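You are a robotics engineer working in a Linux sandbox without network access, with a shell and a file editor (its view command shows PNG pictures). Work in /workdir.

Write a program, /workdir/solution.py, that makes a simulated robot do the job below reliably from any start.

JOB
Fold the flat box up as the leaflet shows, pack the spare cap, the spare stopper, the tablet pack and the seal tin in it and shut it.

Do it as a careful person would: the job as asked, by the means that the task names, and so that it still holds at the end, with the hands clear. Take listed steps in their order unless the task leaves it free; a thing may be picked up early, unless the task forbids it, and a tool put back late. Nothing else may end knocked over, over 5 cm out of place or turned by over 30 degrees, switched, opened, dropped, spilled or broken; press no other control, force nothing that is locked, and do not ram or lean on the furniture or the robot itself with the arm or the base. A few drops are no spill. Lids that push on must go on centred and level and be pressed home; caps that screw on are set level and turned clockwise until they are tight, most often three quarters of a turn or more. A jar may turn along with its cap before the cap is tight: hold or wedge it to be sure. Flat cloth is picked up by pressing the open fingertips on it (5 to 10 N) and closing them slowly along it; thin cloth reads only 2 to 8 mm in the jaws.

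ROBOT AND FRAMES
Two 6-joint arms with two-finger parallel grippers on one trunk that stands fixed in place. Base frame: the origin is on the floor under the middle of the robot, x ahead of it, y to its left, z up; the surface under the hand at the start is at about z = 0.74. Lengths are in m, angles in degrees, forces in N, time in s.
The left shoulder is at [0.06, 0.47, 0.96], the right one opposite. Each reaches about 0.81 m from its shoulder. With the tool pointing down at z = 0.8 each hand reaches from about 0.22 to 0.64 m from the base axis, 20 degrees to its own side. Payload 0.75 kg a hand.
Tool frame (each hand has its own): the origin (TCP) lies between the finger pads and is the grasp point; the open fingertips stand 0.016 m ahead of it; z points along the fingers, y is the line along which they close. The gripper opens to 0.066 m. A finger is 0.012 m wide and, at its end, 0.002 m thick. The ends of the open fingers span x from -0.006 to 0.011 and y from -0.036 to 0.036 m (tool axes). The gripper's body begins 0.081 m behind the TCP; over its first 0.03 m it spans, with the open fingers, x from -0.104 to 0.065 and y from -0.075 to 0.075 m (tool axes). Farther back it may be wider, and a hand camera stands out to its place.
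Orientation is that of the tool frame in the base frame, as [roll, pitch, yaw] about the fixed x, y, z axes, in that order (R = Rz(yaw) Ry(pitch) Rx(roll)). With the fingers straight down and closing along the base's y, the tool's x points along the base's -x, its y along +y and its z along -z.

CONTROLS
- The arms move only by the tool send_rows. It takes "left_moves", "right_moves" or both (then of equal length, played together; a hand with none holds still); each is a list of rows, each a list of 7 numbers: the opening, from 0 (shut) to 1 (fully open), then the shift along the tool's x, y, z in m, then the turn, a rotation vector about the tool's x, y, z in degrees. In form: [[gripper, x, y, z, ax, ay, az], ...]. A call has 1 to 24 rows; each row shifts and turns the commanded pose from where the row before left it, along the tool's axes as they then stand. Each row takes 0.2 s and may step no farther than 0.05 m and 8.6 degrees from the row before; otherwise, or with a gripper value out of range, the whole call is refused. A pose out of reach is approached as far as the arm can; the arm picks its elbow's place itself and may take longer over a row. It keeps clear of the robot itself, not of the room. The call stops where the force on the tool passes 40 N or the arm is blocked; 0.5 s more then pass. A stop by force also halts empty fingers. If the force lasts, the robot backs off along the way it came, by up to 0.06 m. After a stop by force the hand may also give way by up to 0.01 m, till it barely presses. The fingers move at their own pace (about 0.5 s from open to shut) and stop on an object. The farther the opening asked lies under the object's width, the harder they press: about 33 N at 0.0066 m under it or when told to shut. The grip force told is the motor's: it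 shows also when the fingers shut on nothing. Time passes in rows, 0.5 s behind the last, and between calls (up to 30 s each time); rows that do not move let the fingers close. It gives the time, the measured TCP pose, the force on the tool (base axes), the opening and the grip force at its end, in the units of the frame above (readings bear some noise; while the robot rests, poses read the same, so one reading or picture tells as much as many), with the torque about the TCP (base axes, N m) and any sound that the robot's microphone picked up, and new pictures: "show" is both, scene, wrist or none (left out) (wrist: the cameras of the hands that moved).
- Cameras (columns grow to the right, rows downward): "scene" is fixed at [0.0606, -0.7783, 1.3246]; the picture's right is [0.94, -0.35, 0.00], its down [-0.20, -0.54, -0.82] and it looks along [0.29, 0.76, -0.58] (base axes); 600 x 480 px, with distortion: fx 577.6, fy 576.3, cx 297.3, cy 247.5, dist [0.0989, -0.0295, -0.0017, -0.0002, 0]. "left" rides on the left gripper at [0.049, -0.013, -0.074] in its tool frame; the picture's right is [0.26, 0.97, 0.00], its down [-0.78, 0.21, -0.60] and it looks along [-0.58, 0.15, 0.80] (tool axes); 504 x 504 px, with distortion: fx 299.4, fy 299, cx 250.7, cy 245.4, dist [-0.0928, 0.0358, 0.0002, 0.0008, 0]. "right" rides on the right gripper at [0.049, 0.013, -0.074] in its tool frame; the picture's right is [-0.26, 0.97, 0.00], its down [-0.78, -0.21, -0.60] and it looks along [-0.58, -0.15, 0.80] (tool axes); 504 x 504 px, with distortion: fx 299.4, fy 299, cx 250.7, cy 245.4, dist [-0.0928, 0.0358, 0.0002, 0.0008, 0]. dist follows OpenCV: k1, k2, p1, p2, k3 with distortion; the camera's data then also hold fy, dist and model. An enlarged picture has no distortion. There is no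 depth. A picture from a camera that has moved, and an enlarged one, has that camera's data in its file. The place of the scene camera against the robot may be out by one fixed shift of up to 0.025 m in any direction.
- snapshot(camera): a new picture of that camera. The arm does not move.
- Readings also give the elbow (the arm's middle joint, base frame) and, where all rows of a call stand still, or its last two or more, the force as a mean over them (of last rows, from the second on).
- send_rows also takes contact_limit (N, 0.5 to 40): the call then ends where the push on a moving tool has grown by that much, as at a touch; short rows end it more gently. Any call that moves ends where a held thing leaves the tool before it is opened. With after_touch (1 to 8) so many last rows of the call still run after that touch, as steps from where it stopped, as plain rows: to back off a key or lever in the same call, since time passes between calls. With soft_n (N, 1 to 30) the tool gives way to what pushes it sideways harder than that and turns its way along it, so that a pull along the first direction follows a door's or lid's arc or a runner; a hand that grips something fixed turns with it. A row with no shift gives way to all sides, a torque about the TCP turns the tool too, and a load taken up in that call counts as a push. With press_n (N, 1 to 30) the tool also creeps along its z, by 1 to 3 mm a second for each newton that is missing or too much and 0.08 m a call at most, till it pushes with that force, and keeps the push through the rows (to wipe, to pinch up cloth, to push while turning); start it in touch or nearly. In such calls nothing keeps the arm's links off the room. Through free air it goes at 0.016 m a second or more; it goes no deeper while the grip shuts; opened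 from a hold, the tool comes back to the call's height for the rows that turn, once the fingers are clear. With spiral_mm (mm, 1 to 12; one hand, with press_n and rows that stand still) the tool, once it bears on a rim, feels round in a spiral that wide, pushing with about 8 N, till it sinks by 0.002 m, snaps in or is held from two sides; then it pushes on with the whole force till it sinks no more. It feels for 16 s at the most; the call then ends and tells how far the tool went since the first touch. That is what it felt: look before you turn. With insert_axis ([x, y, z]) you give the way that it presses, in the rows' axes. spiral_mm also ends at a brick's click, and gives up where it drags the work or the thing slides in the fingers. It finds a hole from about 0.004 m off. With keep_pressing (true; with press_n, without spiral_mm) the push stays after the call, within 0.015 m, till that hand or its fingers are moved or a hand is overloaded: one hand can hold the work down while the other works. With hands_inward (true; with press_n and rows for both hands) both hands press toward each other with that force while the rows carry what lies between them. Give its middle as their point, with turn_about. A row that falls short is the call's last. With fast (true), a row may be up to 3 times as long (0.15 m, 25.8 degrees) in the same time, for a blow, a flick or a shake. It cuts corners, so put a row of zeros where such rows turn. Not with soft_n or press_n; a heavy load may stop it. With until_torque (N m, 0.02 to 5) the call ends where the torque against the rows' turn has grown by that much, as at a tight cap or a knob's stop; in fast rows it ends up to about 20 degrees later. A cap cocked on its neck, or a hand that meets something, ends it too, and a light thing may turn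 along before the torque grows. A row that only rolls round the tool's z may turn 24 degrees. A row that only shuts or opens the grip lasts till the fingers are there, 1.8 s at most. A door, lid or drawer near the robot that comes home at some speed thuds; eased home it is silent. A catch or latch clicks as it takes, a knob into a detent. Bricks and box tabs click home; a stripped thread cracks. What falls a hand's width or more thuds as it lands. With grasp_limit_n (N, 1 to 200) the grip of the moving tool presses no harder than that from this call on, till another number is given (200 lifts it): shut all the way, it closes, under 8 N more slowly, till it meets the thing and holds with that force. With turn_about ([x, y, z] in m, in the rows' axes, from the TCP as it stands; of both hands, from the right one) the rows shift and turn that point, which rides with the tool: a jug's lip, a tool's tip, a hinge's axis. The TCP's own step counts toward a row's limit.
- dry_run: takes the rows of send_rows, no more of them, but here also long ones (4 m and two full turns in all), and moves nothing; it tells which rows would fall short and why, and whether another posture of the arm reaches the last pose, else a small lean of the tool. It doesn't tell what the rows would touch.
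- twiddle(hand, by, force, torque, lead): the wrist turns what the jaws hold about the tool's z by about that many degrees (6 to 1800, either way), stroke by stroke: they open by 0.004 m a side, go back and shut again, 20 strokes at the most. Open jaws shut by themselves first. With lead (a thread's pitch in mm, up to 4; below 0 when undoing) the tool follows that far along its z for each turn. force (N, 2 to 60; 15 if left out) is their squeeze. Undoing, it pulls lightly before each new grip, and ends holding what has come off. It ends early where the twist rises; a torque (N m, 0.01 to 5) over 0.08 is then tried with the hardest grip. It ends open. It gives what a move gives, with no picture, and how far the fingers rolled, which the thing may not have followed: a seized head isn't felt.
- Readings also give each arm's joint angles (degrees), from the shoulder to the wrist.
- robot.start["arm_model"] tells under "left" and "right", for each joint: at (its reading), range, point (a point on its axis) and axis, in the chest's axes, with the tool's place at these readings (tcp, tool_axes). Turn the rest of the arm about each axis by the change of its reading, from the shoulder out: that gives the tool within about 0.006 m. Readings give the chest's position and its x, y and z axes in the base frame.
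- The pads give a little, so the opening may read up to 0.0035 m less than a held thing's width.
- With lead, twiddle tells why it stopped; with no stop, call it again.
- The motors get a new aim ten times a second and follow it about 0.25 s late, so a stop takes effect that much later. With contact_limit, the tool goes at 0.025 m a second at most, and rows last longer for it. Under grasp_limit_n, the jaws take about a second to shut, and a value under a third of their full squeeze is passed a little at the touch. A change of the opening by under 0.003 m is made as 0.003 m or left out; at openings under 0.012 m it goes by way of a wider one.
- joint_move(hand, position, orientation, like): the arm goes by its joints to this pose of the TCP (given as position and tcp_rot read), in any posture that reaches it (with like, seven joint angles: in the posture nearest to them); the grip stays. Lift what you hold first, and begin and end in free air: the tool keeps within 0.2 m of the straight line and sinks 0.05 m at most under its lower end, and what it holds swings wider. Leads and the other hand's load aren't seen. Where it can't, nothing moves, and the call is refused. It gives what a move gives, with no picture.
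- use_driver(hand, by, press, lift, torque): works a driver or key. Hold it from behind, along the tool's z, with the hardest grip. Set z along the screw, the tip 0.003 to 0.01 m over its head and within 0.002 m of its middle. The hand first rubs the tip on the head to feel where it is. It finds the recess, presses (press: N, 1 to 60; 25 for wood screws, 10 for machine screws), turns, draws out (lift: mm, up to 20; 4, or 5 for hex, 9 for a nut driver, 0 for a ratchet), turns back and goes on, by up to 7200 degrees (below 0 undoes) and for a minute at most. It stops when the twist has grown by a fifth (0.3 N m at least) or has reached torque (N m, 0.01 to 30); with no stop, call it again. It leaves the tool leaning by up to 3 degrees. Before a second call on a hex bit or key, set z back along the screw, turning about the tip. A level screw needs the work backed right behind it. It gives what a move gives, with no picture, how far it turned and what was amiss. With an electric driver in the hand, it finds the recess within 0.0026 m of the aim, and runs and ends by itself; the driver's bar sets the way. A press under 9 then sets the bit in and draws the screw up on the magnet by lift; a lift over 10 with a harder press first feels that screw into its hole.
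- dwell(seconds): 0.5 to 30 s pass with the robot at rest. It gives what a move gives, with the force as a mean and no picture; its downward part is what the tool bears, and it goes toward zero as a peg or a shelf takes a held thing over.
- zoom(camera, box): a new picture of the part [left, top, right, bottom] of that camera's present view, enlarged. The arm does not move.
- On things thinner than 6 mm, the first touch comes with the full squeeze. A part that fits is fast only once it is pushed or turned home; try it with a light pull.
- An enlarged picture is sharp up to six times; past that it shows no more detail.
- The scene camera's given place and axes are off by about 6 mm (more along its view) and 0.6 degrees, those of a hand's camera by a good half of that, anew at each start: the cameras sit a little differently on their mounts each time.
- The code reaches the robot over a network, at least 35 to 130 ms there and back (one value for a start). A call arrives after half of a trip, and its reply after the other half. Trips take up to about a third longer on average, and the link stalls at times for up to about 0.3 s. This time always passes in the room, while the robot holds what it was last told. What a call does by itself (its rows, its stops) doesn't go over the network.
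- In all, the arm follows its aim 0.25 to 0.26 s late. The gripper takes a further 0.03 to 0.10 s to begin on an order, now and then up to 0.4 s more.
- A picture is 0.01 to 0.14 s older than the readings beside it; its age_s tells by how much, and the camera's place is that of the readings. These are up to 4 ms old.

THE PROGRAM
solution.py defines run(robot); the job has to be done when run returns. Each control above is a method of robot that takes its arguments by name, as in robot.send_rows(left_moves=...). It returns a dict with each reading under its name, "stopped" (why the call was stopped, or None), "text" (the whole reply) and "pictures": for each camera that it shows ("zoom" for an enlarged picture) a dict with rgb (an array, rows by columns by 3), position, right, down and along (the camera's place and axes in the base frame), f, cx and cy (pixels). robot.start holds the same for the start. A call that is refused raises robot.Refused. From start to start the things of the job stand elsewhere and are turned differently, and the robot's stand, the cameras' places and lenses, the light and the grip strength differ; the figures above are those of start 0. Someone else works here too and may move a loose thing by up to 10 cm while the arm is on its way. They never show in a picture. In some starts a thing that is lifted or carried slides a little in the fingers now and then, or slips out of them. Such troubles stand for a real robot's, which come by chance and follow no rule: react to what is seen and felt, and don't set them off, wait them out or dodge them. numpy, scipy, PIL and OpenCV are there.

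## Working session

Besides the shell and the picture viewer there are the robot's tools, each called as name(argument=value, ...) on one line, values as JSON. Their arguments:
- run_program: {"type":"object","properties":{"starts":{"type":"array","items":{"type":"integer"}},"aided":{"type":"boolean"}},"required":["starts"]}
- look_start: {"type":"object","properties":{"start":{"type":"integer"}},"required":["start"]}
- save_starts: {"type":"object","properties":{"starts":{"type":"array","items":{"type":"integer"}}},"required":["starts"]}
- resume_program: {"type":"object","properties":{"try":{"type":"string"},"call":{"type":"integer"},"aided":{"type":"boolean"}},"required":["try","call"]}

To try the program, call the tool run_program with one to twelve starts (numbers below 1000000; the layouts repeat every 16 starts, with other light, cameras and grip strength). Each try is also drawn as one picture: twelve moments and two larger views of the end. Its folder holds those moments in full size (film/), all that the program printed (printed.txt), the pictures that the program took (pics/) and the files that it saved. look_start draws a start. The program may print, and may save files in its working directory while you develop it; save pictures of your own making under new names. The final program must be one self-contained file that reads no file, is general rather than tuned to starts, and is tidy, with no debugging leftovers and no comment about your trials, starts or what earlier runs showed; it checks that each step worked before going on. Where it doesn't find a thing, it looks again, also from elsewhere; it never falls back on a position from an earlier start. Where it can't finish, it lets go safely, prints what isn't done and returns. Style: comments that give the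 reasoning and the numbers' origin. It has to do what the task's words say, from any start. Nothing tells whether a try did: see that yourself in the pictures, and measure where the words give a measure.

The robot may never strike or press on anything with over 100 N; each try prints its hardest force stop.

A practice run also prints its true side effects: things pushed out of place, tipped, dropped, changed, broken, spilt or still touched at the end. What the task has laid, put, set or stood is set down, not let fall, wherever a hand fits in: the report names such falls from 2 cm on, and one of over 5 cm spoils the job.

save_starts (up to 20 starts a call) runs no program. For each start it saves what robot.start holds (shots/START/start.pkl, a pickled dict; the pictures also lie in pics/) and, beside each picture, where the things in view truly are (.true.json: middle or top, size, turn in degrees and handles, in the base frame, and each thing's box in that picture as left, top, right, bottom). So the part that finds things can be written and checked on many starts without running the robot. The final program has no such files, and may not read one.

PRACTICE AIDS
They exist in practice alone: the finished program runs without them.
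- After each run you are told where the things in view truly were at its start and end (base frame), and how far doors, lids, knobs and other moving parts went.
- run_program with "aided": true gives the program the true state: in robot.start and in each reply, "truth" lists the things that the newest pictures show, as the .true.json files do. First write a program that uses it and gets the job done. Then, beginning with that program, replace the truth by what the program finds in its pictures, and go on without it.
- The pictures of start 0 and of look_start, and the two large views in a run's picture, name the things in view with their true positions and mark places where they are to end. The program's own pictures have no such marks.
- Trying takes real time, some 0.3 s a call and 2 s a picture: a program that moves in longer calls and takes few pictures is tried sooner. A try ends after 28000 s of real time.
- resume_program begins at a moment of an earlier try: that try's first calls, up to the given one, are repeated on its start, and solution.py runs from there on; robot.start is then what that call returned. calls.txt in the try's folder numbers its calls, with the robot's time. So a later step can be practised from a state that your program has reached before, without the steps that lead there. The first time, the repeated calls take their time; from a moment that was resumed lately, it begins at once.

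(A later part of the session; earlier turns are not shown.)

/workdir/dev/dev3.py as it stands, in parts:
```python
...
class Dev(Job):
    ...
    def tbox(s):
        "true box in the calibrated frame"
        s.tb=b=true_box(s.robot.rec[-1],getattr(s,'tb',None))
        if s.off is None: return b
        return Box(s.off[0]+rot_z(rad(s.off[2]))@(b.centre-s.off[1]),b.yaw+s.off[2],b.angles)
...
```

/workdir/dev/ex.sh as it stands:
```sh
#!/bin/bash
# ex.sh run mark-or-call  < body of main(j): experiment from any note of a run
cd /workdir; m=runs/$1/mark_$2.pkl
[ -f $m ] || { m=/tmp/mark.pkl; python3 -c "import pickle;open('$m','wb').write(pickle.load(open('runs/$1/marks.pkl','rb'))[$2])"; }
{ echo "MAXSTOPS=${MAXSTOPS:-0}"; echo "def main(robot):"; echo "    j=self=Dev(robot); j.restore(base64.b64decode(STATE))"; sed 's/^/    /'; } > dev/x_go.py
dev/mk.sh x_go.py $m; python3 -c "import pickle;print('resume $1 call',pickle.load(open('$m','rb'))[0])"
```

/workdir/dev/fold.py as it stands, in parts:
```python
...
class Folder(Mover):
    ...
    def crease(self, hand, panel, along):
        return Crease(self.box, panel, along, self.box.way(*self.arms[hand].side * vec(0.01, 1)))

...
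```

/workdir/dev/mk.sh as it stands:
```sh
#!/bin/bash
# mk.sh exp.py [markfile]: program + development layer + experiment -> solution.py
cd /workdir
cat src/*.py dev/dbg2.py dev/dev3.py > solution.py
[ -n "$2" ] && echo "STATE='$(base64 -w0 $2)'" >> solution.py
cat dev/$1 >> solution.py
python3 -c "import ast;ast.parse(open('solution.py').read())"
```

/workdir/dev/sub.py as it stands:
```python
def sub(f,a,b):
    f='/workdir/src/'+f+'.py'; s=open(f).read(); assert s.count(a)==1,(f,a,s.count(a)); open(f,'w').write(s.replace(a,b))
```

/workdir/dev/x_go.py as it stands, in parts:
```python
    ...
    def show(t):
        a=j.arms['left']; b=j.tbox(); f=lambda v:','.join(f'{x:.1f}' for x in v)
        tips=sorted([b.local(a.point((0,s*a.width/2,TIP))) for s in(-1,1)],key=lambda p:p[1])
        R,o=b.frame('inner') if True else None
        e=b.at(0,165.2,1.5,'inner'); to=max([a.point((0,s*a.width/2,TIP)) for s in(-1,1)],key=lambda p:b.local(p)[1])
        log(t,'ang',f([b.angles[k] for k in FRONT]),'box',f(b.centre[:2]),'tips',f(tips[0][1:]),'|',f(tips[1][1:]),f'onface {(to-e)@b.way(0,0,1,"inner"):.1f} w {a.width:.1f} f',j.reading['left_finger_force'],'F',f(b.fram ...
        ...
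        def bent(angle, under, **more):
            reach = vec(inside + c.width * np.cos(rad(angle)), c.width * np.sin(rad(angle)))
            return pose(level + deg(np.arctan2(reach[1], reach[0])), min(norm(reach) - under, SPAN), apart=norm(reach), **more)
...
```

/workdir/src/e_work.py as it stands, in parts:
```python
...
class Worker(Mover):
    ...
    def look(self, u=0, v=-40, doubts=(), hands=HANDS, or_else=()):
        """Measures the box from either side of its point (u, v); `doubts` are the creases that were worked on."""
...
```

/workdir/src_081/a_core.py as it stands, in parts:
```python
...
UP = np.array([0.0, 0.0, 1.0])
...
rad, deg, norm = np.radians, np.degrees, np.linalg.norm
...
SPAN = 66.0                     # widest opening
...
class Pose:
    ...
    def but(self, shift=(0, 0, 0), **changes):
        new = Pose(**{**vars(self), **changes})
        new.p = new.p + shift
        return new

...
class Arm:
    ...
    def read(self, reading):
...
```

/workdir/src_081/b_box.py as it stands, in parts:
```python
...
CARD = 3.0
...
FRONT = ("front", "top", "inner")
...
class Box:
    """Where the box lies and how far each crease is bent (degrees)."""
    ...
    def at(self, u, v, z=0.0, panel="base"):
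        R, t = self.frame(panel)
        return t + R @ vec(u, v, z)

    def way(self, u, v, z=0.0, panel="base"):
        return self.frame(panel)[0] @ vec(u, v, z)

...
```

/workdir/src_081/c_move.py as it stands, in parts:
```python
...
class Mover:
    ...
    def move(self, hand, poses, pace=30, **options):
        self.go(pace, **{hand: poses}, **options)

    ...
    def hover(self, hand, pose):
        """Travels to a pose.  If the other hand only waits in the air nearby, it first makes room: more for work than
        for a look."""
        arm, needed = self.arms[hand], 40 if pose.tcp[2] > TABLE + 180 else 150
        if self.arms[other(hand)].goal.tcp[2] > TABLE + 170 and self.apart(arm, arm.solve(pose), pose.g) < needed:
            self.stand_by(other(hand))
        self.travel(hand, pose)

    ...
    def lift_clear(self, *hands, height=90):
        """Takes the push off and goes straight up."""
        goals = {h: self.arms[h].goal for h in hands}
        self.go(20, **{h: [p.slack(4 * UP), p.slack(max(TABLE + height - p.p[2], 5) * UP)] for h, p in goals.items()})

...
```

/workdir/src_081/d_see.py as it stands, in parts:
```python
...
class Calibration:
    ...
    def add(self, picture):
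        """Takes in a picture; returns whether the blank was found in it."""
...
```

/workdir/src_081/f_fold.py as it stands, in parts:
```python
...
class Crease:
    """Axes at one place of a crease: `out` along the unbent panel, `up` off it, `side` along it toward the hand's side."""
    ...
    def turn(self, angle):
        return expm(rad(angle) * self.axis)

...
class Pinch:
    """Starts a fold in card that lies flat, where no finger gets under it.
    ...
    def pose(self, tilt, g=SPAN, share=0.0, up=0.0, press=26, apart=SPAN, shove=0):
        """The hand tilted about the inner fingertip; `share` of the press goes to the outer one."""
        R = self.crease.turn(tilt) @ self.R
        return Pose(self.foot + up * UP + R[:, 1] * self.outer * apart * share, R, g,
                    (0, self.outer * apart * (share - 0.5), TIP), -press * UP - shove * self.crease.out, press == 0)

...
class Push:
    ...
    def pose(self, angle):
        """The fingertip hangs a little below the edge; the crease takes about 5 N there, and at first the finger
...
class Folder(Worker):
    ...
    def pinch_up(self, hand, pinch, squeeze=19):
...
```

```bash
cd /workdir; d=$(ls -dt runs/*start128 | head -1); cut -c1-200 $d/log.txt; tail -2 $d/printed.txt | cut -c1-200
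```

```text
level -2.5 [ 2.2 -0.7] ang -0.0,0.3,-0.0 box 399.4,26.6 tips 104.6,2.1 | 170.5,-0.7 onface -2.5 w 66.0 f 0.1 F -9.7,4.7,25.9
squeezed ang -0.1,0.8,0.0 box 399.4,26.6 tips 104.9,2.0 | 164.0,0.0 onface -2.0 w 59.1 f 13.8 F -7.5,3.0,26.7
7 ang -0.1,3.3,3.1 box 399.4,26.6 tips 104.9,2.6 | 163.6,4.7 onface -1.5 w 58.7 f 13.9 F -9.9,15.7,23.0
11.0 ang -0.1,5.3,5.2 box 399.4,26.6 tips 104.4,2.7 | 162.9,7.8 onface -1.3 w 58.7 f 17.0 F -9.9,19.1,22.8
15.5 ang -0.1,7.2,7.4 box 399.4,26.6 tips 104.4,2.8 | 162.3,10.9 onface -1.2 w 58.4 f 15.9 F -12.2,20.7,23.8
20.0 ang -0.1,9.1,9.7 box 399.4,26.6 tips 104.4,3.0 | 161.4,14.3 onface -0.8 w 58.1 f 16.8 F -10.8,20.8,24.4
24.5 ang -0.1,10.9,11.9 box 399.4,26.6 tips 104.2,2.9 | 160.3,17.0 onface -0.9 w 57.8 f 16.7 F -11.1,21.3,24.4
29.0 ang -0.1,12.7,13.9 box 399.4,26.6 tips 104.6,2.9 | 159.5,19.7 onface -0.9 w 57.4 f 15.1 F -12.5,22.0,24.9
33.5 ang -0.1,13.8,16.9 box 399.4,26.6 tips 106.0,3.1 | 158.0,22.4 onface -0.7 w 55.4 f 17.4 F -12.7,22.5,26.5
38.0 ang -0.1,12.6,20.0 box 399.4,26.6 tips 111.1,3.2 | 157.0,23.7 onface -0.3 w 50.2 f 15.3 F -8.9,22.3,23.3
   STOP 285 stopped in row 2 (right hand): the force on the tool passed its limit at 40 N (the readings are from after the
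lution.py", line 547, in go
    self.play({h: self.straight(self.arms[h], t if isinstance(t, list) else [t], pace) for h, t in targets.items()},
              rest, **options)
  File "solution.py", line 533, in play
    raise Stopped(why)
<run_path>.Stopped: stopped in row 2 (right hand): the force on the tool passed its limit at 40 N (the readings are from after the stop); the commanded pose is now the measured one
```

```bash
cd /workdir; (cat /tmp/pinch_exp.txt; echo "trial(16,shove=12,top_press=26)") > /tmp/body.txt; MAXSTOPS=5 dev/ex.sh 084_start128 ears < /tmp/body.txt
```

```text
resume 084_start128 call 265
```

resume_program(try="083_start128", call=251, aided=true)

```text
start 128: the program ran to its end; ended at 614 s after 4 calls; force stops 1, the hardest at 43 N; side effects: none; picture: runs/091_start128/film.png
truly, at the start (base frame, m): flat box middle [0.297, 0.01, 0.741], turned 176.0 degrees; spare cap middle [0.323, 0.334, 0.752], turned 43.0 degrees; flat box inside top [0.297, 0.009, 0.743], turned 176.0 degrees; spare stopper middle [0.47, 0.203, 0.753], turned -141.0 degrees; tablet pack middle [0.313, -0.411, 0.75], turned -31.0 degrees; seal tin middle [0.435, -0.381, 0.749], turned 35.0 degrees; flat box front wall middle [0.304, 0.106, 0.741], turned to -0.0 degrees (shut 90.0, open 0.0); flat box wall top middle [0.305, 0.131, 0.741], turned to -0.0 degrees (shut 90.0, open 0.0); flat box left front ear middle [0.416, 0.1, 0.741], turned to -0.0 degrees (shut 90.0, open 0.0); flat box inner wall middle [0.307, 0.155, 0.741], turned to 0.0 degrees (shut 90.0, open 0.0); flat box left lid wing middle [0.388, -0.185, 0.741], turned to 0.0 degrees (shut 90.0, open 0.0); flat box left side middle [0.41, 0.003, 0.741],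 turned to 0.0 degrees (shut 90.0, open 0.0); flat box lid middle [0.285, -0.176, 0.741], turned to 0.0 degrees (shut 90.0, open 0.0); flat box lid flap middle [0.279, -0.262, 0.741], turned to 0.0 degrees (shut 90.0, open 0.0); flat box left back ear middle [0.404, -0.092, 0.741], turned to 0.0 degrees (shut 90.0, open 0.0); flat box right front ear middle [0.191, 0.115, 0.741], turned to -0.0 degrees (shut 90.0, open 0.0)
truly, at the end (base frame, m): flat box middle [0.394, 0.037, 0.742], turned 170.0 degrees; spare cap middle [0.321, 0.434, 0.752], turned 73.0 degrees; flat box inside top [0.394, 0.035, 0.743], turned 170.0 degrees; spare stopper middle [0.471, 0.434, 0.753], turned -113.0 degrees; tablet pack middle [0.313, -0.411, 0.75], turned -31.0 degrees; seal tin middle [0.434, -0.436, 0.749], turned 20.0 degrees; flat box inner wall middle [0.42, 0.18, 0.742], turned to -0.0 degrees (shut 90.0, open 0.0); flat box wall top middle [0.416, 0.156, 0.742], turned to 0.5 degrees (shut 90.0, open 0.0); flat box front wall middle [0.411, 0.131, 0.742], turned to -0.0 degrees (shut 90.0, open 0.0); flat box right front ear middle [0.336, 0.121, 0.77], turned to 87.0 degrees (shut 90.0, open 0.0); flat box left front ear middle [0.478, 0.096, 0.77], turned to 84.4 degrees (shut 90.0, open 0.0); flat box right side middle [0.298, 0.055, 0.762], turned to 72.7 degrees (shut 90.0, open 0.0); flat box left side middle [0.49, 0.019, 0.762], turned to 72.2 degrees (shut 90.0, open 0.0); flat box right back ear middle [0.308, -0.019, 0.769], turned to 89.2 degrees (shut 90.0, open 0.0); flat box left back ear middle [0.455, -0.047, 0.769], turned to 87.0 degrees (shut 90.0, open 0.0); flat box lid middle [0.36, -0.146, 0.741], turned to 0.0 degrees (shut 90.0, open 0.0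)
truly, parts that move: flat box front wall turns from 90 (shut) to 0 (open) degrees: -0 at the start, -0.1 to 0.1 on the way, -0 at the end; flat box wall top turns from 90 (shut) to 0 (open) degrees: -0 at the start, -0 to 0.5 on the way, 0.5 at the end; flat box left front ear turns from 90 (shut) to 0 (open) degrees: -0 at the start, -0 to 84.4 on the way, 84.4 at the end; flat box inner wall turns from 90 (shut) to 0 (open) degrees: 0 at the start, 0 to 0 on the way, -0 at the end; flat box left lid wing turns from 90 (shut) to 0 (open) degrees: 0 at the start, 0 to 0.1 on the way, 0.1 at the end; flat box left side turns from 90 (shut) to 0 (open) degrees: 0 at the start, 0 to 72.2 on the way, 72.2 at the end; flat box lid turns from 90 (shut) to 0 (open) degrees: 0 at the start, 0 to 0 on the way, 0 at the end; flat box lid flap turns from 90 (shut) to 0 (open) degrees: 0 at the start, 0 to 0 on the way, 0 at the end
```

```bash
cd /workdir; d=$(ls -dt runs/*start128 | head -1); cut -c1-200 $d/log.txt; tail -2 $d/printed.txt | cut -c1-200
```

```text
   STOP 269 stopped in row 2 (left hand): the force on the tool passed its limit at 43 N (the readings are from after the 
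olution.py", line 547, in go
    self.play({h: self.straight(self.arms[h], t if isinstance(t, list) else [t], pace) for h, t in targets.items()},
              rest, **options)
  File "solution.py", line 533, in play
    raise Stopped(why)
<run_path>.Stopped: stopped in row 2 (left hand): the force on the tool passed its limit at 43 N (the readings are from after the stop); the commanded pose is now the measured one
```

```bash
cd /workdir; cat >> /tmp/pinch_exp.txt <<'E'
def resync():
    p=Pinch(j.box,'left','inner',0).pose(2,up=40,press=0); j.hover('left',p.but(40*UP)); j.move('left',p,20)
    try: j.move('left',p.but(-55*UP),4,contact_limit=10)
    except Trouble: pass
    j.lift_clear('left'); t=j.tbox(); j.box=Box(t.centre,t.yaw,j.box.angles); j.look(0,90,FRONT)
E
(cat /tmp/pinch_exp.txt; echo "resync(); j.note('synced'); trial(16) or trial(16,shove=12,top_press=26)") > /tmp/body.txt; MAXSTOPS=5 dev/ex.sh 084_start128 ears < /tmp/body.txt
```

```text
resume 084_start128 call 265
```

resume_program(try="083_start128", call=251, aided=true)

```text
start 128: the program ran to its end; ended at 678 s after 33 calls; force stops 0; side effects: none; picture: runs/092_start128/film.png
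truly, at the start (base frame, m): flat box middle [0.297, 0.01, 0.741], turned 176.0 degrees; spare cap middle [0.323, 0.334, 0.752], turned 43.0 degrees; flat box inside top [0.297, 0.009, 0.743], turned 176.0 degrees; spare stopper middle [0.47, 0.203, 0.753], turned -141.0 degrees; tablet pack middle [0.313, -0.411, 0.75], turned -31.0 degrees; seal tin middle [0.435, -0.381, 0.749], turned 35.0 degrees; flat box front wall middle [0.304, 0.106, 0.741], turned to -0.0 degrees (shut 90.0, open 0.0); flat box wall top middle [0.305, 0.131, 0.741], turned to -0.0 degrees (shut 90.0, open 0.0); flat box left front ear middle [0.416, 0.1, 0.741], turned to -0.0 degrees (shut 90.0, open 0.0); flat box inner wall middle [0.307, 0.155, 0.741], turned to 0.0 degrees (shut 90.0, open 0.0); flat box left lid wing middle [0.388, -0.185, 0.741], turned to 0.0 degrees (shut 90.0, open 0.0); flat box left side middle [0.41, 0.003, 0.741], turned to 0.0 degrees (shut 90.0, open 0.0); flat box lid middle [0.285, -0.176, 0.741], turned to 0.0 degrees (shut 90.0, open 0.0); flat box lid flap middle [0.279, -0.262, 0.741], turned to 0.0 degrees (shut 90.0, open 0.0); flat box left back ear middle [0.404, -0.092, 0.741], turned to 0.0 degrees (shut 90.0, open 0.0); flat box right front ear middle [0.191, 0.115, 0.741], turned to -0.0 degrees (shut 90.0, open 0.0)
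truly, at the end (base frame, m): flat box middle [0.391, 0.029, 0.742], turned 170.0 degrees; spare cap middle [0.321, 0.434, 0.752], turned 73.0 degrees; flat box inside top [0.391, 0.027, 0.743], turned 170.0 degrees; tablet pack middle [0.313, -0.411, 0.75], turned -31.0 degrees; seal tin middle [0.434, -0.436, 0.749], turned 20.0 degrees; flat box inner wall middle [0.415, 0.172, 0.742], turned to -0.3 degrees (shut 90.0, open 0.0); flat box wall top middle [0.411, 0.148, 0.742], turned to 0.3 degrees (shut 90.0, open 0.0); flat box front wall middle [0.407, 0.123, 0.742], turned to -0.0 degrees (shut 90.0, open 0.0); flat box right front ear middle [0.332, 0.112, 0.77], turned to 86.8 degrees (shut 90.0, open 0.0); flat box left front ear middle [0.475, 0.089, 0.77], turned to 84.2 degrees (shut 90.0, open 0.0); flat box right side middle [0.295, 0.045, 0.762], turned to 72.7 degrees (shut 90.0, open 0.0); flat box left side middle [0.488, 0.013, 0.762], turned to 72.2 degrees (shut 90.0, open 0.0); flat box lid flap middle [0.346, -0.24, 0.742], turned to 0.0 degrees (shut 90.0, open 0.0); flat box right back ear middle [0.306, -0.029, 0.769], turned to 89.0 degrees (shut 90.0, open 0.0); flat box left back ear middle [0.453, -0.055, 0.769], turned to 86.9 degrees (shut 90.0, open 0.0); flat box back wall middle [0.375, -0.066, 0.742], turned to -0.0 degrees (shut 90.0, open 0.0)
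truly, parts that move: flat box front wall turns from 90 (shut) to 0 (open) degrees: -0 at the start, -0.1 to 0.1 on the way, -0 at the end; flat box wall top turns from 90 (shut) to 0 (open) degrees: -0 at the start, -0 to 3.5 on the way, 0.3 at the end; flat box left front ear turns from 90 (shut) to 0 (open) degrees: -0 at the start, -0 to 84.4 on the way, 84.2 at the end; flat box inner wall turns from 90 (shut) to 0 (open) degrees: 0 at the start, -0.3 to 3.2 on the way, -0.3 at the end; flat box left lid wing turns from 90 (shut) to 0 (open) degrees: 0 at the start, 0 to 0.1 on the way, 0.1 at the end; flat box left side turns from 90 (shut) to 0 (open) degrees: 0 at the start, 0 to 72.2 on the way, 72.2 at the end; flat box lid turns from 90 (shut) to 0 (open) degrees: 0 at the start, 0 to 0 on the way, 0 at the end; flat box lid flap turns from 90 (shut) to 0 (open) degrees: 0 at the start, 0 to 0 on the way, 0 at the end
```

```bash
cd /workdir; d=$(ls -dt runs/*start128 | head -1); cut -c1-200 $d/log.txt; tail -2 $d/printed.txt | cut -c1-200
```

```text
   STOP 268 stopped in row 12 (left hand): the force on the tool changed by as much as was asked; the commanded pose now l
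273 LOOK [390.3  41.9] -10.4 front=1 top=0 inner=0
273 synced | sideN=73 frontEN=87 backEN=89 sideF=72 frontEF=84 backEF=87 | d 0,-0 0 | 
level -2.6 [ 2.4 -0.6] ang -0.0,0.3,0.0 box 390.4,41.5 tips 106.8,2.5 | 172.7,-0.3 onface -2.1 w 66.0 f 0.1 F -5.0,3.2,21.8
squeezed ang -0.0,0.5,0.0 box 390.4,41.5 tips 107.8,2.4 | 164.5,0.2 onface -1.7 w 56.8 f 11.6 F -4.4,1.9,22.9
7 ang -0.1,3.5,3.2 box 390.4,41.5 tips 107.5,2.4 | 164.3,4.9 onface -1.6 w 56.8 f 13.8 F -4.8,6.8,21.8
peak ang -0.0,0.4,-0.2 box 390.4,41.5 tips 109.4,3.1 | 143.9,21.1 onface 19.5 w 38.9 f 0.1 F -5.8,10.1,25.1
set ang -0.0,0.4,-0.2 box 391.4,39.5 tips 109.4,73.4 | 174.9,77.8 onface 76.1 w 65.7 f 0.1 F 1.9,-1.3,-5.1
level -2.3 [ 2.3 -0.4] ang -0.0,0.4,-0.2 box 391.4,39.5 tips 106.0,2.2 | 172.0,0.1 onface -1.6 w 66.0 f 1.1 F -5.8,2.7,22.8
squeezed ang -0.0,0.5,-0.0 box 391.4,40.5 tips 106.1,2.4 | 163.9,0.7 onface -1.2 w 57.8 f 13.8 F -4.4,2.0,22.0
7 ang -0.1,3.0,2.9 box 392.4,39.5 tips 105.7,2.6 | 163.1,4.9 onface -0.9 w 57.4 f 13.2 F -5.5,10.8,22.4
peak ang -0.0,0.3,-0.3 box 389.4,29.5 tips 108.2,3.4 | 144.4,21.2 onface 19.6 w 40.3 f 0.0 F -2.8,11.3,20.8
set ang -0.0,0.3,-0.3 box 389.4,31.5 tips 115.6,74.7 | 179.9,79.0 onface 77.5 w 64.4 f 0.0 F 2.8,-1.1,-4.1
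```

```bash
cd /workdir; python3 - <<'E'
s=open('/tmp/pinch_exp.txt').read()
s=s.replace("top_press=28, pin=0):","top_press=28, pin=0, seat=0, step=1.5):")
s=s.replace("""    self.move(hand, pose(level, 53, share, apart=61), 50, grasp_limit_n=14)
""","""    if seat:
        self.move(hand, pose(level, 53, share, apart=61), 50, grasp_limit_n=6); show('touch')
        self.move(hand, pose(level-seat, 53, 0.5, apart=arm.width), 50, rest=1); show('seated')
        self.move(hand, pose(level-seat, 50, 0.4, apart=arm.width), 50, grasp_limit_n=14)
    else:
        self.move(hand, pose(level, 53, share, apart=61), 50, grasp_limit_n=14)
""")
s=s.replace("np.arange(8, peak + 1, 1.5)","np.arange(8, peak + 1, step)")
s=s.replace("""f'onface {(to-e)@b.way(0,0,1,"inner"):.1f} w""","""f'onface {(to-e)@b.way(0,0,1,"inner"):.1f} pen {(e-to)@b.way(0,1,0,"inner"):.1f} w""")
open('/tmp/pinch_exp.txt','w').write(s)
E
(cat /tmp/pinch_exp.txt; echo "trial(16,seat=1.0,steps=4)") > /tmp/body.txt; MAXSTOPS=5 dev/ex.sh 092_start128 273 < /tmp/body.txt
```

```text
resume 092_start128 call 273
```

```bash
cd /workdir; head -3 runs/092_start128/calls.txt; tail -3 runs/092_start128/calls.txt; grep -n "" runs/092_start128/calls.txt | sed -n '250,262p'
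```

```text
1 2.2 s send_rows
2 3.7 s send_rows
3 4.9 s send_rows
282 673.5 s send_rows
283 675.6 s send_rows
284 678.2 s dwell
250:250 603.1 s send_rows
251:251 604.3 s send_rows
252:252 608.5 s send_rows
253:253 609.6 s send_rows
254:254 612.7 s send_rows
255:255 614.3 s send_rows
256:256 616.5 s send_rows
257:257 617.8 s send_rows
258:258 621.3 s send_rows
259:259 622.5 s send_rows
260:260 627.4 s send_rows
261:261 631.0 s send_rows
262:262 632.4 s send_rows
```

resume_program(try="092_start128", call=259, aided=true)

```text
start 128: the program ran to its end; ended at 657 s after 19 calls; force stops 0; side effects: none; picture: runs/093_start128/film.png
truly, at the start (base frame, m): flat box middle [0.297, 0.01, 0.741], turned 176.0 degrees; spare cap middle [0.323, 0.334, 0.752], turned 43.0 degrees; flat box inside top [0.297, 0.009, 0.743], turned 176.0 degrees; spare stopper middle [0.47, 0.203, 0.753], turned -141.0 degrees; tablet pack middle [0.313, -0.411, 0.75], turned -31.0 degrees; seal tin middle [0.435, -0.381, 0.749], turned 35.0 degrees; flat box front wall middle [0.304, 0.106, 0.741], turned to -0.0 degrees (shut 90.0, open 0.0); flat box wall top middle [0.305, 0.131, 0.741], turned to -0.0 degrees (shut 90.0, open 0.0); flat box left front ear middle [0.416, 0.1, 0.741], turned to -0.0 degrees (shut 90.0, open 0.0); flat box inner wall middle [0.307, 0.155, 0.741], turned to 0.0 degrees (shut 90.0, open 0.0); flat box left lid wing middle [0.388, -0.185, 0.741], turned to 0.0 degrees (shut 90.0, open 0.0); flat box left side middle [0.41, 0.003, 0.741], turned to 0.0 degrees (shut 90.0, open 0.0); flat box lid middle [0.285, -0.176, 0.741], turned to 0.0 degrees (shut 90.0, open 0.0); flat box lid flap middle [0.279, -0.262, 0.741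], turned to 0.0 degrees (shut 90.0, open 0.0); flat box left back ear middle [0.404, -0.092, 0.741], turned to 0.0 degrees (shut 90.0, open 0.0); flat box right front ear middle [0.191, 0.115, 0.741], turned to -0.0 degrees (shut 90.0, open 0.0)
truly, at the end (base frame, m): flat box middle [0.392, 0.033, 0.742], turned 170.0 degrees; spare cap middle [0.321, 0.434, 0.752], turned 73.0 degrees; flat box inside top [0.392, 0.031, 0.743], turned 170.0 degrees; tablet pack middle [0.313, -0.411, 0.75], turned -31.0 degrees; seal tin middle [0.434, -0.436, 0.749], turned 20.0 degrees; flat box inner wall middle [0.418, 0.176, 0.743], turned to 4.0 degrees (shut 90.0, open 0.0); flat box wall top middle [0.414, 0.152, 0.742], turned to 0.2 degrees (shut 90.0, open 0.0); flat box front wall middle [0.409, 0.127, 0.742], turned to -0.0 degrees (shut 90.0, open 0.0); flat box right front ear middle [0.334, 0.117, 0.77], turned to 86.9 degrees (shut 90.0, open 0.0); flat box left front ear middle [0.476, 0.092, 0.77], turned to 84.3 degrees (shut 90.0, open 0.0); flat box right side middle [0.296, 0.051, 0.762], turned to 72.7 degrees (shut 90.0, open 0.0); flat box left side middle [0.488, 0.015, 0.762], turned to 72.2 degrees (shut 90.0, open 0.0); flat box lid flap middle [0.342, -0.235, 0.742], turned to 0.0 degrees (shut 90.0, open 0.0); flat box right back ear middle [0.306, -0.024, 0.769], turned to 89.1 degrees (shut 90.0, open 0.0); flat box left back ear middle [0.452, -0.052, 0.769], turned to 86.9 degrees (shut 90.0, open 0.0); flat box back wall middle [0.374, -0.061, 0.742], turned to 0.0 degrees (shut 90.0, open 0.0)
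truly, parts that move: flat box front wall turns from 90 (shut) to 0 (open) degrees: -0 at the start, -0.1 to 0.1 on the way, -0 at the end; flat box wall top turns from 90 (shut) to 0 (open) degrees: -0 at the start, -0 to 12.9 on the way, 0.2 at the end; flat box left front ear turns from 90 (shut) to 0 (open) degrees: -0 at the start, -0 to 84.4 on the way, 84.3 at the end; flat box inner wall turns from 90 (shut) to 0 (open) degrees: 0 at the start, -0.3 to 20.4 on the way, 4 at the end; flat box left lid wing turns from 90 (shut) to 0 (open) degrees: 0 at the start, 0 to 0.1 on the way, 0.1 at the end; flat box left side turns from 90 (shut) to 0 (open) degrees: 0 at the start, 0 to 72.2 on the way, 72.2 at the end; flat box lid turns from 90 (shut) to 0 (open) degrees: 0 at the start, 0 to 0 on the way, 0 at the end; flat box lid flap turns from 90 (shut) to 0 (open) degrees: 0 at the start, 0 to 0 on the way, 0 at the end
```

```bash
cd /workdir; d=$(ls -dt runs/*start128 | head -1); cut -c1-200 $d/log.txt; tail -2 $d/printed.txt | cut -c1-200
```

```text
level -2.5 [ 2.6 -0.3] ang -0.0,0.2,0.0 box 390.4,41.5 tips 106.4,2.3 | 172.4,-0.3 onface -2.0 pen -7.2 w 66.0 f 0.0 F -3.6,1.4,21.8
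touch ang -0.0,0.3,-0.0 box 390.4,41.5 tips 106.6,2.3 | 164.4,0.0 onface -1.7 pen 0.8 w 57.8 f 6.7 F -2.2,0.6,21.3
seated ang -0.0,0.3,-0.3 box 390.4,41.5 tips 106.6,2.2 | 164.4,-0.7 onface -2.2 pen 0.8 w 57.8 f 7.1 F 2.8,-1.6,28.1
squeezed ang -0.0,0.3,-0.2 box 390.4,41.5 tips 109.4,2.3 | 164.1,-0.6 onface -2.2 pen 1.1 w 54.8 f 14.4 F 2.1,-0.0,28.4
7 ang -0.1,3.7,3.4 box 390.4,41.5 tips 109.3,2.6 | 163.8,5.0 onface -1.7 pen 1.3 w 54.5 f 13.0 F -2.1,6.1,19.7
12.5 ang -0.1,6.1,5.8 box 390.4,41.5 tips 109.2,2.4 | 162.9,8.4 onface -1.8 pen 1.8 w 54.1 f 16.4 F -5.9,9.1,25.0
18.5 ang -0.1,8.8,8.8 box 390.4,41.5 tips 109.0,2.6 | 161.8,12.9 onface -1.4 pen 1.9 w 53.8 f 15.0 F -1.7,7.8,26.6
24.5 ang -0.1,11.5,11.7 box 390.4,41.5 tips 109.1,2.7 | 160.6,17.0 onface -1.3 pen 1.8 w 53.5 f 14.7 F -7.1,11.5,26.7
30.5 ang -0.1,11.5,12.7 box 390.4,39.5 tips 117.4,2.8 | 159.8,18.4 onface -0.4 pen 2.0 w 45.2 f 11.6 F -9.6,13.7,26.8
36.5 ang -0.1,12.6,15.9 box 390.4,39.5 tips 117.5,3.0 | 158.5,21.4 onface -0.2 pen 1.9 w 44.9 f 10.6 F -8.0,13.9,26.7
42.5 ang -0.1,12.9,20.4 box 390.4,37.5 tips 118.1,3.0 | 157.0,24.1 onface -0.5 pen 1.9 w 44.2 f 16.3 F -7.7,14.2,27.8
peak ang -0.1,12.9,20.4 box 390.4,37.5 tips 118.1,3.0 | 157.0,24.1 onface -0.5 pen 1.9 w 44.2 f 16.3 F -7.7,14.2,27.8
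set ang -0.0,0.2,4.0 box 390.4,35.5 tips 114.7,73.6 | 178.6,77.9 onface 72.2 pen -18.8 w 64.0 f 0.1 F 2.8,-2.0,-5.2
```

```bash
cd /workdir; python3 - <<'E'
s=open('/tmp/pinch_exp.txt').read()
s=s.replace("arm,c,pose=j.arms[hand],pinch.crease,pinch.pose\n","""arm,c=j.arms[hand],pinch.crease
    pinch.foot=pinch.foot+c.out*(SPAN-span)
    pose=lambda tilt,g=span,share=0.0,up=0.0,press=26,apart=span,shove=0: pinch.pose(tilt,g,share,up,press,apart,shove)
""")
s=s.replace("/ SPAN)","/ span)").replace("pose(level, 53, share, apart=61)","pose(level, span-13, share, apart=span-5)")
s=s.replace("53, 0.5,","span-13, 0.5,").replace("50, 0.4,","span-16, 0.4,")
open('/tmp/pinch_exp.txt','w').write(s)
E
(cat /tmp/pinch_exp.txt; echo "trial(16,span=54,peak=38,steps=4)") > /tmp/body.txt; MAXSTOPS=5 dev/ex.sh 092_start128 273 < /tmp/body.txt
```

```text
resume 092_start128 call 273
```

resume_program(try="092_start128", call=259, aided=true)

```text
start 128: the program ran to its end; ended at 653 s after 17 calls; force stops 0; side effects: none; picture: runs/094_start128/film.png
truly, at the start (base frame, m): flat box middle [0.297, 0.01, 0.741], turned 176.0 degrees; spare cap middle [0.323, 0.334, 0.752], turned 43.0 degrees; flat box inside top [0.297, 0.009, 0.743], turned 176.0 degrees; spare stopper middle [0.47, 0.203, 0.753], turned -141.0 degrees; tablet pack middle [0.313, -0.411, 0.75], turned -31.0 degrees; seal tin middle [0.435, -0.381, 0.749], turned 35.0 degrees; flat box front wall middle [0.304, 0.106, 0.741], turned to -0.0 degrees (shut 90.0, open 0.0); flat box wall top middle [0.305, 0.131, 0.741], turned to -0.0 degrees (shut 90.0, open 0.0); flat box left front ear middle [0.416, 0.1, 0.741], turned to -0.0 degrees (shut 90.0, open 0.0); flat box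 inner wall middle [0.307, 0.155, 0.741], turned to 0.0 degrees (shut 90.0, open 0.0); flat box left lid wing middle [0.388, -0.185, 0.741], turned to 0.0 degrees (shut 90.0, open 0.0); flat box left side middle [0.41, 0.003, 0.741], turned to 0.0 degrees (shut 90.0, open 0.0); flat box lid middle [0.285, -0.176, 0.741], turned to 0.0 degrees (shut 90.0, open 0.0); flat box lid flap middle [0.279, -0.262, 0.741], turned to 0.0 degrees (shut 90.0, open 0.0); flat box left back ear middle [0.404, -0.092, 0.741], turned to 0.0 degrees (shut 90.0, open 0.0); flat box right front ear middle [0.191, 0.115, 0.741], turned to -0.0 degrees (shut 90.0, open 0.0)
truly, at the end (base frame, m): flat box middle [0.393, 0.034, 0.742], turned 170.0 degrees; spare cap middle [0.321, 0.434, 0.752], turned 73.0 degrees; flat box inside top [0.393, 0.032, 0.743], turned 170.0 degrees; tablet pack middle [0.313, -0.411, 0.75], turned -31.0 degrees; seal tin middle [0.434, -0.436, 0.749], turned 20.0 degrees; flat box inner wall middle [0.418, 0.176, 0.745], turned to 10.4 degrees (shut 90.0, open 0.0); flat box wall top middle [0.414, 0.153, 0.742], turned to 0.3 degrees (shut 90.0, open 0.0); flat box front wall middle [0.41, 0.128, 0.742], turned to -0.1 degrees (shut 90.0, open 0.0); flat box right front ear middle [0.335, 0.117, 0.77], turned to 86.9 degrees (shut 90.0, open 0.0); flat box left front ear middle [0.477, 0.093, 0.77], turned to 84.3 degrees (shut 90.0, open 0.0); flat box right side middle [0.297, 0.051, 0.762], turned to 72.7 degrees (shut 90.0, open 0.0); flat box left side middle [0.49, 0.017, 0.762], turned to 72.2 degrees (shut 90.0, open 0.0); flat box lid flap middle [0.346, -0.234, 0.742], turned to 0.0 degrees (shut 90.0, open 0.0); flat box right back ear middle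 [0.307, -0.023, 0.769], turned to 89.1 degrees (shut 90.0, open 0.0); flat box left back ear middle [0.454, -0.05, 0.769], turned to 87.0 degrees (shut 90.0, open 0.0); flat box back wall middle [0.376, -0.061, 0.742], turned to 0.0 degrees (shut 90.0, open 0.0)
truly, parts that move: flat box front wall turns from 90 (shut) to 0 (open) degrees: -0 at the start, -0.2 to -0 on the way, -0.1 at the end; flat box wall top turns from 90 (shut) to 0 (open) degrees: -0 at the start, -0 to 9 on the way, 0.3 at the end; flat box left front ear turns from 90 (shut) to 0 (open) degrees: -0 at the start, -0 to 84.4 on the way, 84.3 at the end; flat box inner wall turns from 90 (shut) to 0 (open) degrees: 0 at the start, 0 to 28.2 on the way, 10.4 at the end; flat box left lid wing turns from 90 (shut) to 0 (open) degrees: 0 at the start, 0 to 0.1 on the way, 0.1 at the end; flat box left side turns from 90 (shut) to 0 (open) degrees: 0 at the start, 0 to 72.2 on the way, 72.2 at the end; flat box lid turns from 90 (shut) to 0 (open) degrees: 0 at the start, 0 to 0 on the way, 0 at the end; flat box lid flap turns from 90 (shut) to 0 (open) degrees: 0 at the start, 0 to 0 on the way, 0 at the end
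```

```bash
cd /workdir; d=$(ls -dt runs/*start128 | head -1); cut -c1-200 $d/log.txt; tail -2 $d/printed.txt | cut -c1-200
```

```text
level -3.1 [ 2.4 -0.5] ang -0.1,0.4,0.0 box 390.4,41.5 tips 117.4,2.2 | 171.9,-0.5 onface -2.2 pen -6.7 w 54.5 f 0.9 F -4.5,2.1,22.7
squeezed ang -0.1,0.5,0.0 box 390.4,42.5 tips 117.5,2.2 | 163.6,-0.1 onface -1.9 pen 1.6 w 46.2 f 13.5 F -0.9,0.6,24.4
7 ang -0.1,3.4,3.2 box 390.4,42.5 tips 117.2,2.4 | 163.3,4.7 onface -1.6 pen 1.8 w 46.2 f 12.8 F -5.1,7.6,22.6
12.5 ang -0.1,5.8,5.9 box 390.4,42.5 tips 117.2,2.7 | 162.6,8.8 onface -1.2 pen 2.0 w 45.9 f 16.7 F -6.0,11.3,26.5
18.5 ang -0.1,8.6,9.0 box 390.4,42.5 tips 117.4,2.6 | 161.7,12.9 onface -1.4 pen 2.0 w 45.5 f 15.7 F -6.8,11.6,27.8
24.5 ang -0.1,9.0,13.8 box 390.4,40.5 tips 119.4,2.9 | 161.2,16.5 onface -1.5 pen 1.4 w 43.9 f 15.1 F -8.0,12.0,28.7
30.5 ang -0.1,9.0,19.9 box 390.4,40.5 tips 119.6,3.0 | 159.6,20.4 onface -1.5 pen 1.3 w 43.6 f 14.3 F -10.0,13.6,30.0
36.5 ang -0.2,7.5,26.8 box 391.4,37.5 tips 119.5,3.2 | 157.2,23.6 onface -0.9 pen 1.6 w 42.9 f 16.8 F -9.1,14.2,30.7
38.0 ang -0.1,7.2,28.2 box 391.4,37.5 tips 119.5,3.3 | 156.9,24.3 onface -1.0 pen 1.6 w 42.9 f 15.8 F -8.8,13.1,30.7
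peak ang -0.1,7.2,28.2 box 391.4,37.5 tips 119.5,3.3 | 156.9,24.3 onface -1.0 pen 1.6 w 42.9 f 15.8 F -8.8,13.1,30.7
set ang -0.1,0.3,10.4 box 391.4,36.5 tips 122.1,72.8 | 177.8,76.4 onface 63.8 pen -25.4 w 55.8 f 0.1 F 1.9,-0.7,-5.7
```

```bash
cd /workdir; cp -r src src_083; cd dev; python3 - <<'E'
from sub import sub
sub('f_fold','''        # The inner wall's bend is shared by two creases.
        self.peak = 43 if panel == "inner" else 30
        # The outer fingertip lands 4.5 mm off the edge.
        self.foot = c.at(c.width + 4.5 - SPAN, 5 * np.sin(rad(lean)) + CARD / 2)

    def pose(self, tilt, g=SPAN, share=0.0, up=0.0, press=26, apart=SPAN, shove=0):
        """The hand tilted about the inner fingertip; `share` of the press goes to the outer one."""
        R = self.crease.turn(tilt) @ self.R
''','''        # The inner wall's bend is shared by two creases, so the hand rolls farther.  On flat card the inner fingertip
        # would then slide and let the edge go; it is set at the foot of the wall top, which rises in front of it.
        self.peak, self.span = (36, 54) if panel == "inner" else (30, SPAN)
        # The outer fingertip lands 4.5 mm off the edge.
        self.foot = c.at(c.width + 4.5 - self.span, 5 * np.sin(rad(lean)) + CARD / 2)

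    def pose(self, tilt, g=None, share=0.0, up=0.0, press=26, apart=None, shove=0):
        """The hand tilted about the inner fingertip; `share` of the press goes to the outer one."""
        R, g, apart = self.crease.turn(tilt) @ self.R, g or self.span, apart or self.span
''')
sub('f_fold','self.pose(0.72 * self.peak - 3, apart=55)]','self.pose(0.72 * self.peak - 3 + (SPAN - self.span) / 2, apart=self.span - 11)]')
sub('f_fold','''    def pinch_up(self, hand, pinch, squeeze=19):
        arm, c, pose, peak = self.arms[hand], pinch.crease, pinch.pose, pinch.peak
''','''    def pinch_up(self, hand, pinch, squeeze=19):
        arm, c, pose, peak, span = self.arms[hand], pinch.crease, pinch.pose, pinch.peak, pinch.span
        # Wide open, the grip may have no more than 15 N.  Where the edge has slipped before, the hand is shoved
        # harder against it, as hard as the table's friction holds the blank.
        shove = 10.5 if pinch.panel in self.pinched else 7
        self.pinched.add(pinch.panel)
''')
sub('f_fold','''        self.crease = c = Crease(Box(box.centre, box.yaw), hand, panel, along)
''','''        self.panel = panel
        self.crease = c = Crease(Box(box.centre, box.yaw), hand, panel, along)
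''')
sub('f_fold','level = deg((floor[1] - floor[0]) / SPAN)','level = deg((floor[1] - floor[0]) / span)')
sub('f_fold','level -= deg((off[1] - off[0] - 0.2) / SPAN)','level -= deg((off[1] - off[0] - 0.2) / span)')
sub('f_fold','pose(level, 53, 0.1, apart=61)','pose(level, span - 13, 0.1, apart=span - 5)')
sub('f_fold','[bent(3, 10, shove=3.5), bent(7, 10, shove=7)]','[bent(3, 10, shove=shove / 2), bent(7, 10, shove=shove)]')
sub('f_fold','bent(a, 13, shove=7, press','bent(a, 13, shove=shove, press')
E
cd ..; grep -n "self.clicks" src/*.py | head; grep -n "def __init__(self, robot" -A14 src/*.py | cut -c1-170; grep -n "def restore" -B12 -A14 dev/dev3.py
```

```text
src/c_move.py:20:        self.box, self.clicks, self.loaded = None, 0, False
src/c_move.py:25:        self.clicks += str(reading.get("heard")).count("click")
src/f_fold.py:310:        self.box, self.clicks = self.box.bent(zip(FRONT, (89, 80, 95))), 0
src/f_fold.py:325:            self.note(("pressed", self.clicks))
src/f_fold.py:334:            self.note(("opened", self.clicks))
src/f_fold.py:335:            if self.clicks > 1 or turn == 7:
src/f_fold.py:344:        self.box = self.box.bent(LATCHED if self.clicks > 1 else zip(FRONT, HOOKED))
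src/c_move.py:16:    def __init__(self, robot):
src/c_move.py-17-        self.robot = robot
src/c_move.py-18-        self.reading = robot.start
src/c_move.py-19-        self.arms = {h: Arm(h, robot.start) for h in HANDS}
src/c_move.py-20-        self.box, self.clicks, self.loaded = None, 0, False
src/c_move.py-21-        self.far_limit = lambda y: np.full(np.shape(y), 520.0)
src/c_move.py-22-
src/c_move.py-23-    def take(self, reading):
src/c_move.py-24-        self.reading = reading
src/c_move.py-25-        self.clicks += str(reading.get("heard")).count("click")
src/c_move.py-26-        for arm in self.arms.values():
src/c_move.py-27-            arm.read(reading)
src/c_move.py-28-
src/c_move.py-29-    def wait(self, seconds):
src/c_move.py-30-        self.take(self.robot.dwell(seconds=seconds))
--
src/e_work.py:11:    def __init__(self, robot):
src/e_work.py-12-        super().__init__(robot)
src/e_work.py-13-        self.items, self.table = items(), None
src/e_work.py-14-
src/e_work.py-15-    def photograph(self, hand, pose):
src/e_work.py-16-        arm = self.arms[hand]
src/e_work.py-17-        self.hover(hand, pose)
src/e_work.py-18-        # Three rows at rest let the soft joints settle, as a picture may be older than the readings.
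src/e_work.py-19-        self.play({hand: [(arm.aim, arm.goal)]}, rest=2, show="wrist")
src/e_work.py-20-        return [Picture(arm, self.reading["pictures"][hand])]
src/e_work.py-21-
src/e_work.py-22-    def free_view(self, hand, target, offset, heading):
src/e_work.py-23-        """This viewpoint, or the nearest one toward the hand's shoulder that is within reach and clear."""
src/e_work.py-24-        arm = self.arms[hand]
src/e_work.py-25-        for shift in range(0, 260, 20):
32-        pk=lambda b:b and (b.centre,b.yaw,b.angles)
33-        s.looks.append(dict(n=s.robot.n,call=len(s.robot.rec)-1,guess=pk(guesses[0]),guesses=[pk(g) for g in guesses],reach=reach,true=pk(T),box=pk(box),doubts=list(doubts),errors={h:a.errors for h,a in s.arms.items()},mount={h:(a.mount,a.shoulder) for h,a in s.arms.items()})); pickle.dump(s.looks,open('looks.pkl','wb'))
34-        if box is None: return log(s.robot.n,'LOOK failed')
35-        old,s.box=s.box,box; s.mark(s.robot.n,True); s.box=old
36-        log(s.robot.n,'LOOK',box.centre[:2],round(box.yaw,1),' '.join(f'{short(k)}={box.angles[k]:.0f}'+(f'({T.angles[k]:.0f})' if T and abs(T.angles[k]-box.angles[k])>2 else '') for k in HINGES if k in doubts or T and abs(T.angles[k]-box.angles[k])>5),
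37-            *(['POSE OFF',(box.centre-T.centre)[:2],round(box.yaw-T.yaw,1)] if T and (norm(box.centre-T.centre)>3 or abs(box.yaw-T.yaw)>1.5) else []))
38-    def mark(s,name,quiet=False):
39-        if FAKE: return
40-        st=dict(arms={h:{**vars(a),'goal':vars(a.goal)} for h,a in s.arms.items()},box=(s.box.centre,s.box.yaw,s.box.angles),off=s.off,
41-                table={**vars(s.table),'free':np.packbits(s.table.free)},items=[(i.place,i.yaw) for i in s.items],tb=(s.tb.centre,s.tb.yaw,s.tb.angles) if hasattr(s,'tb') else None)
42-        if quiet: s.marks[name]=pickle.dumps((s.robot.n,st)); return
43-        pickle.dump((s.robot.n,st),open(f'mark_{name}.pkl','wb')); log('MARK',name,s.robot.n)
44:    def restore(s,blob):
45-        s.robot.n,st=pickle.loads(blob)
46-        for h,a in st['arms'].items(): vars(s.arms[h]).update(a); s.arms[h].goal=Pose(**a['goal'])
47-        s.box=Box(*st['box']); s.off=st['off']; s.table=Table.__new__(Table); vars(s.table).update(st['table']); s.table.free=np.unpackbits(s.table.free).reshape(GRID.shape[:2]); s.far_limit=s.table.far_limit
48-        if st['tb']: s.tb=Box(*st['tb'])
49-        for i,(p,y) in zip(s.items,st['items']): i.place,i.yaw=p,y
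50-    def steps(s,first='survey',last=None):
51-        if STATE: s.restore(base64.b64decode(STATE))
52-        L=[f.__name__ for f,_ in STEPS]
53-        for name in L[L.index(first):L.index(last or L[-1])+1]:
54-            log('==',name); getattr(s,name)(); s.mark(name)
55-    def fine(s,t,keys=FRONT):
56-        a=s.tbox().angles; s.note((t,)+tuple(round(a[k],1) for k in keys))
57-    def stepwise(s,keys=FRONT,when=lambda poses,pace:True):
58-        "from now on each pose of a move is a call of its own, and is logged"
```

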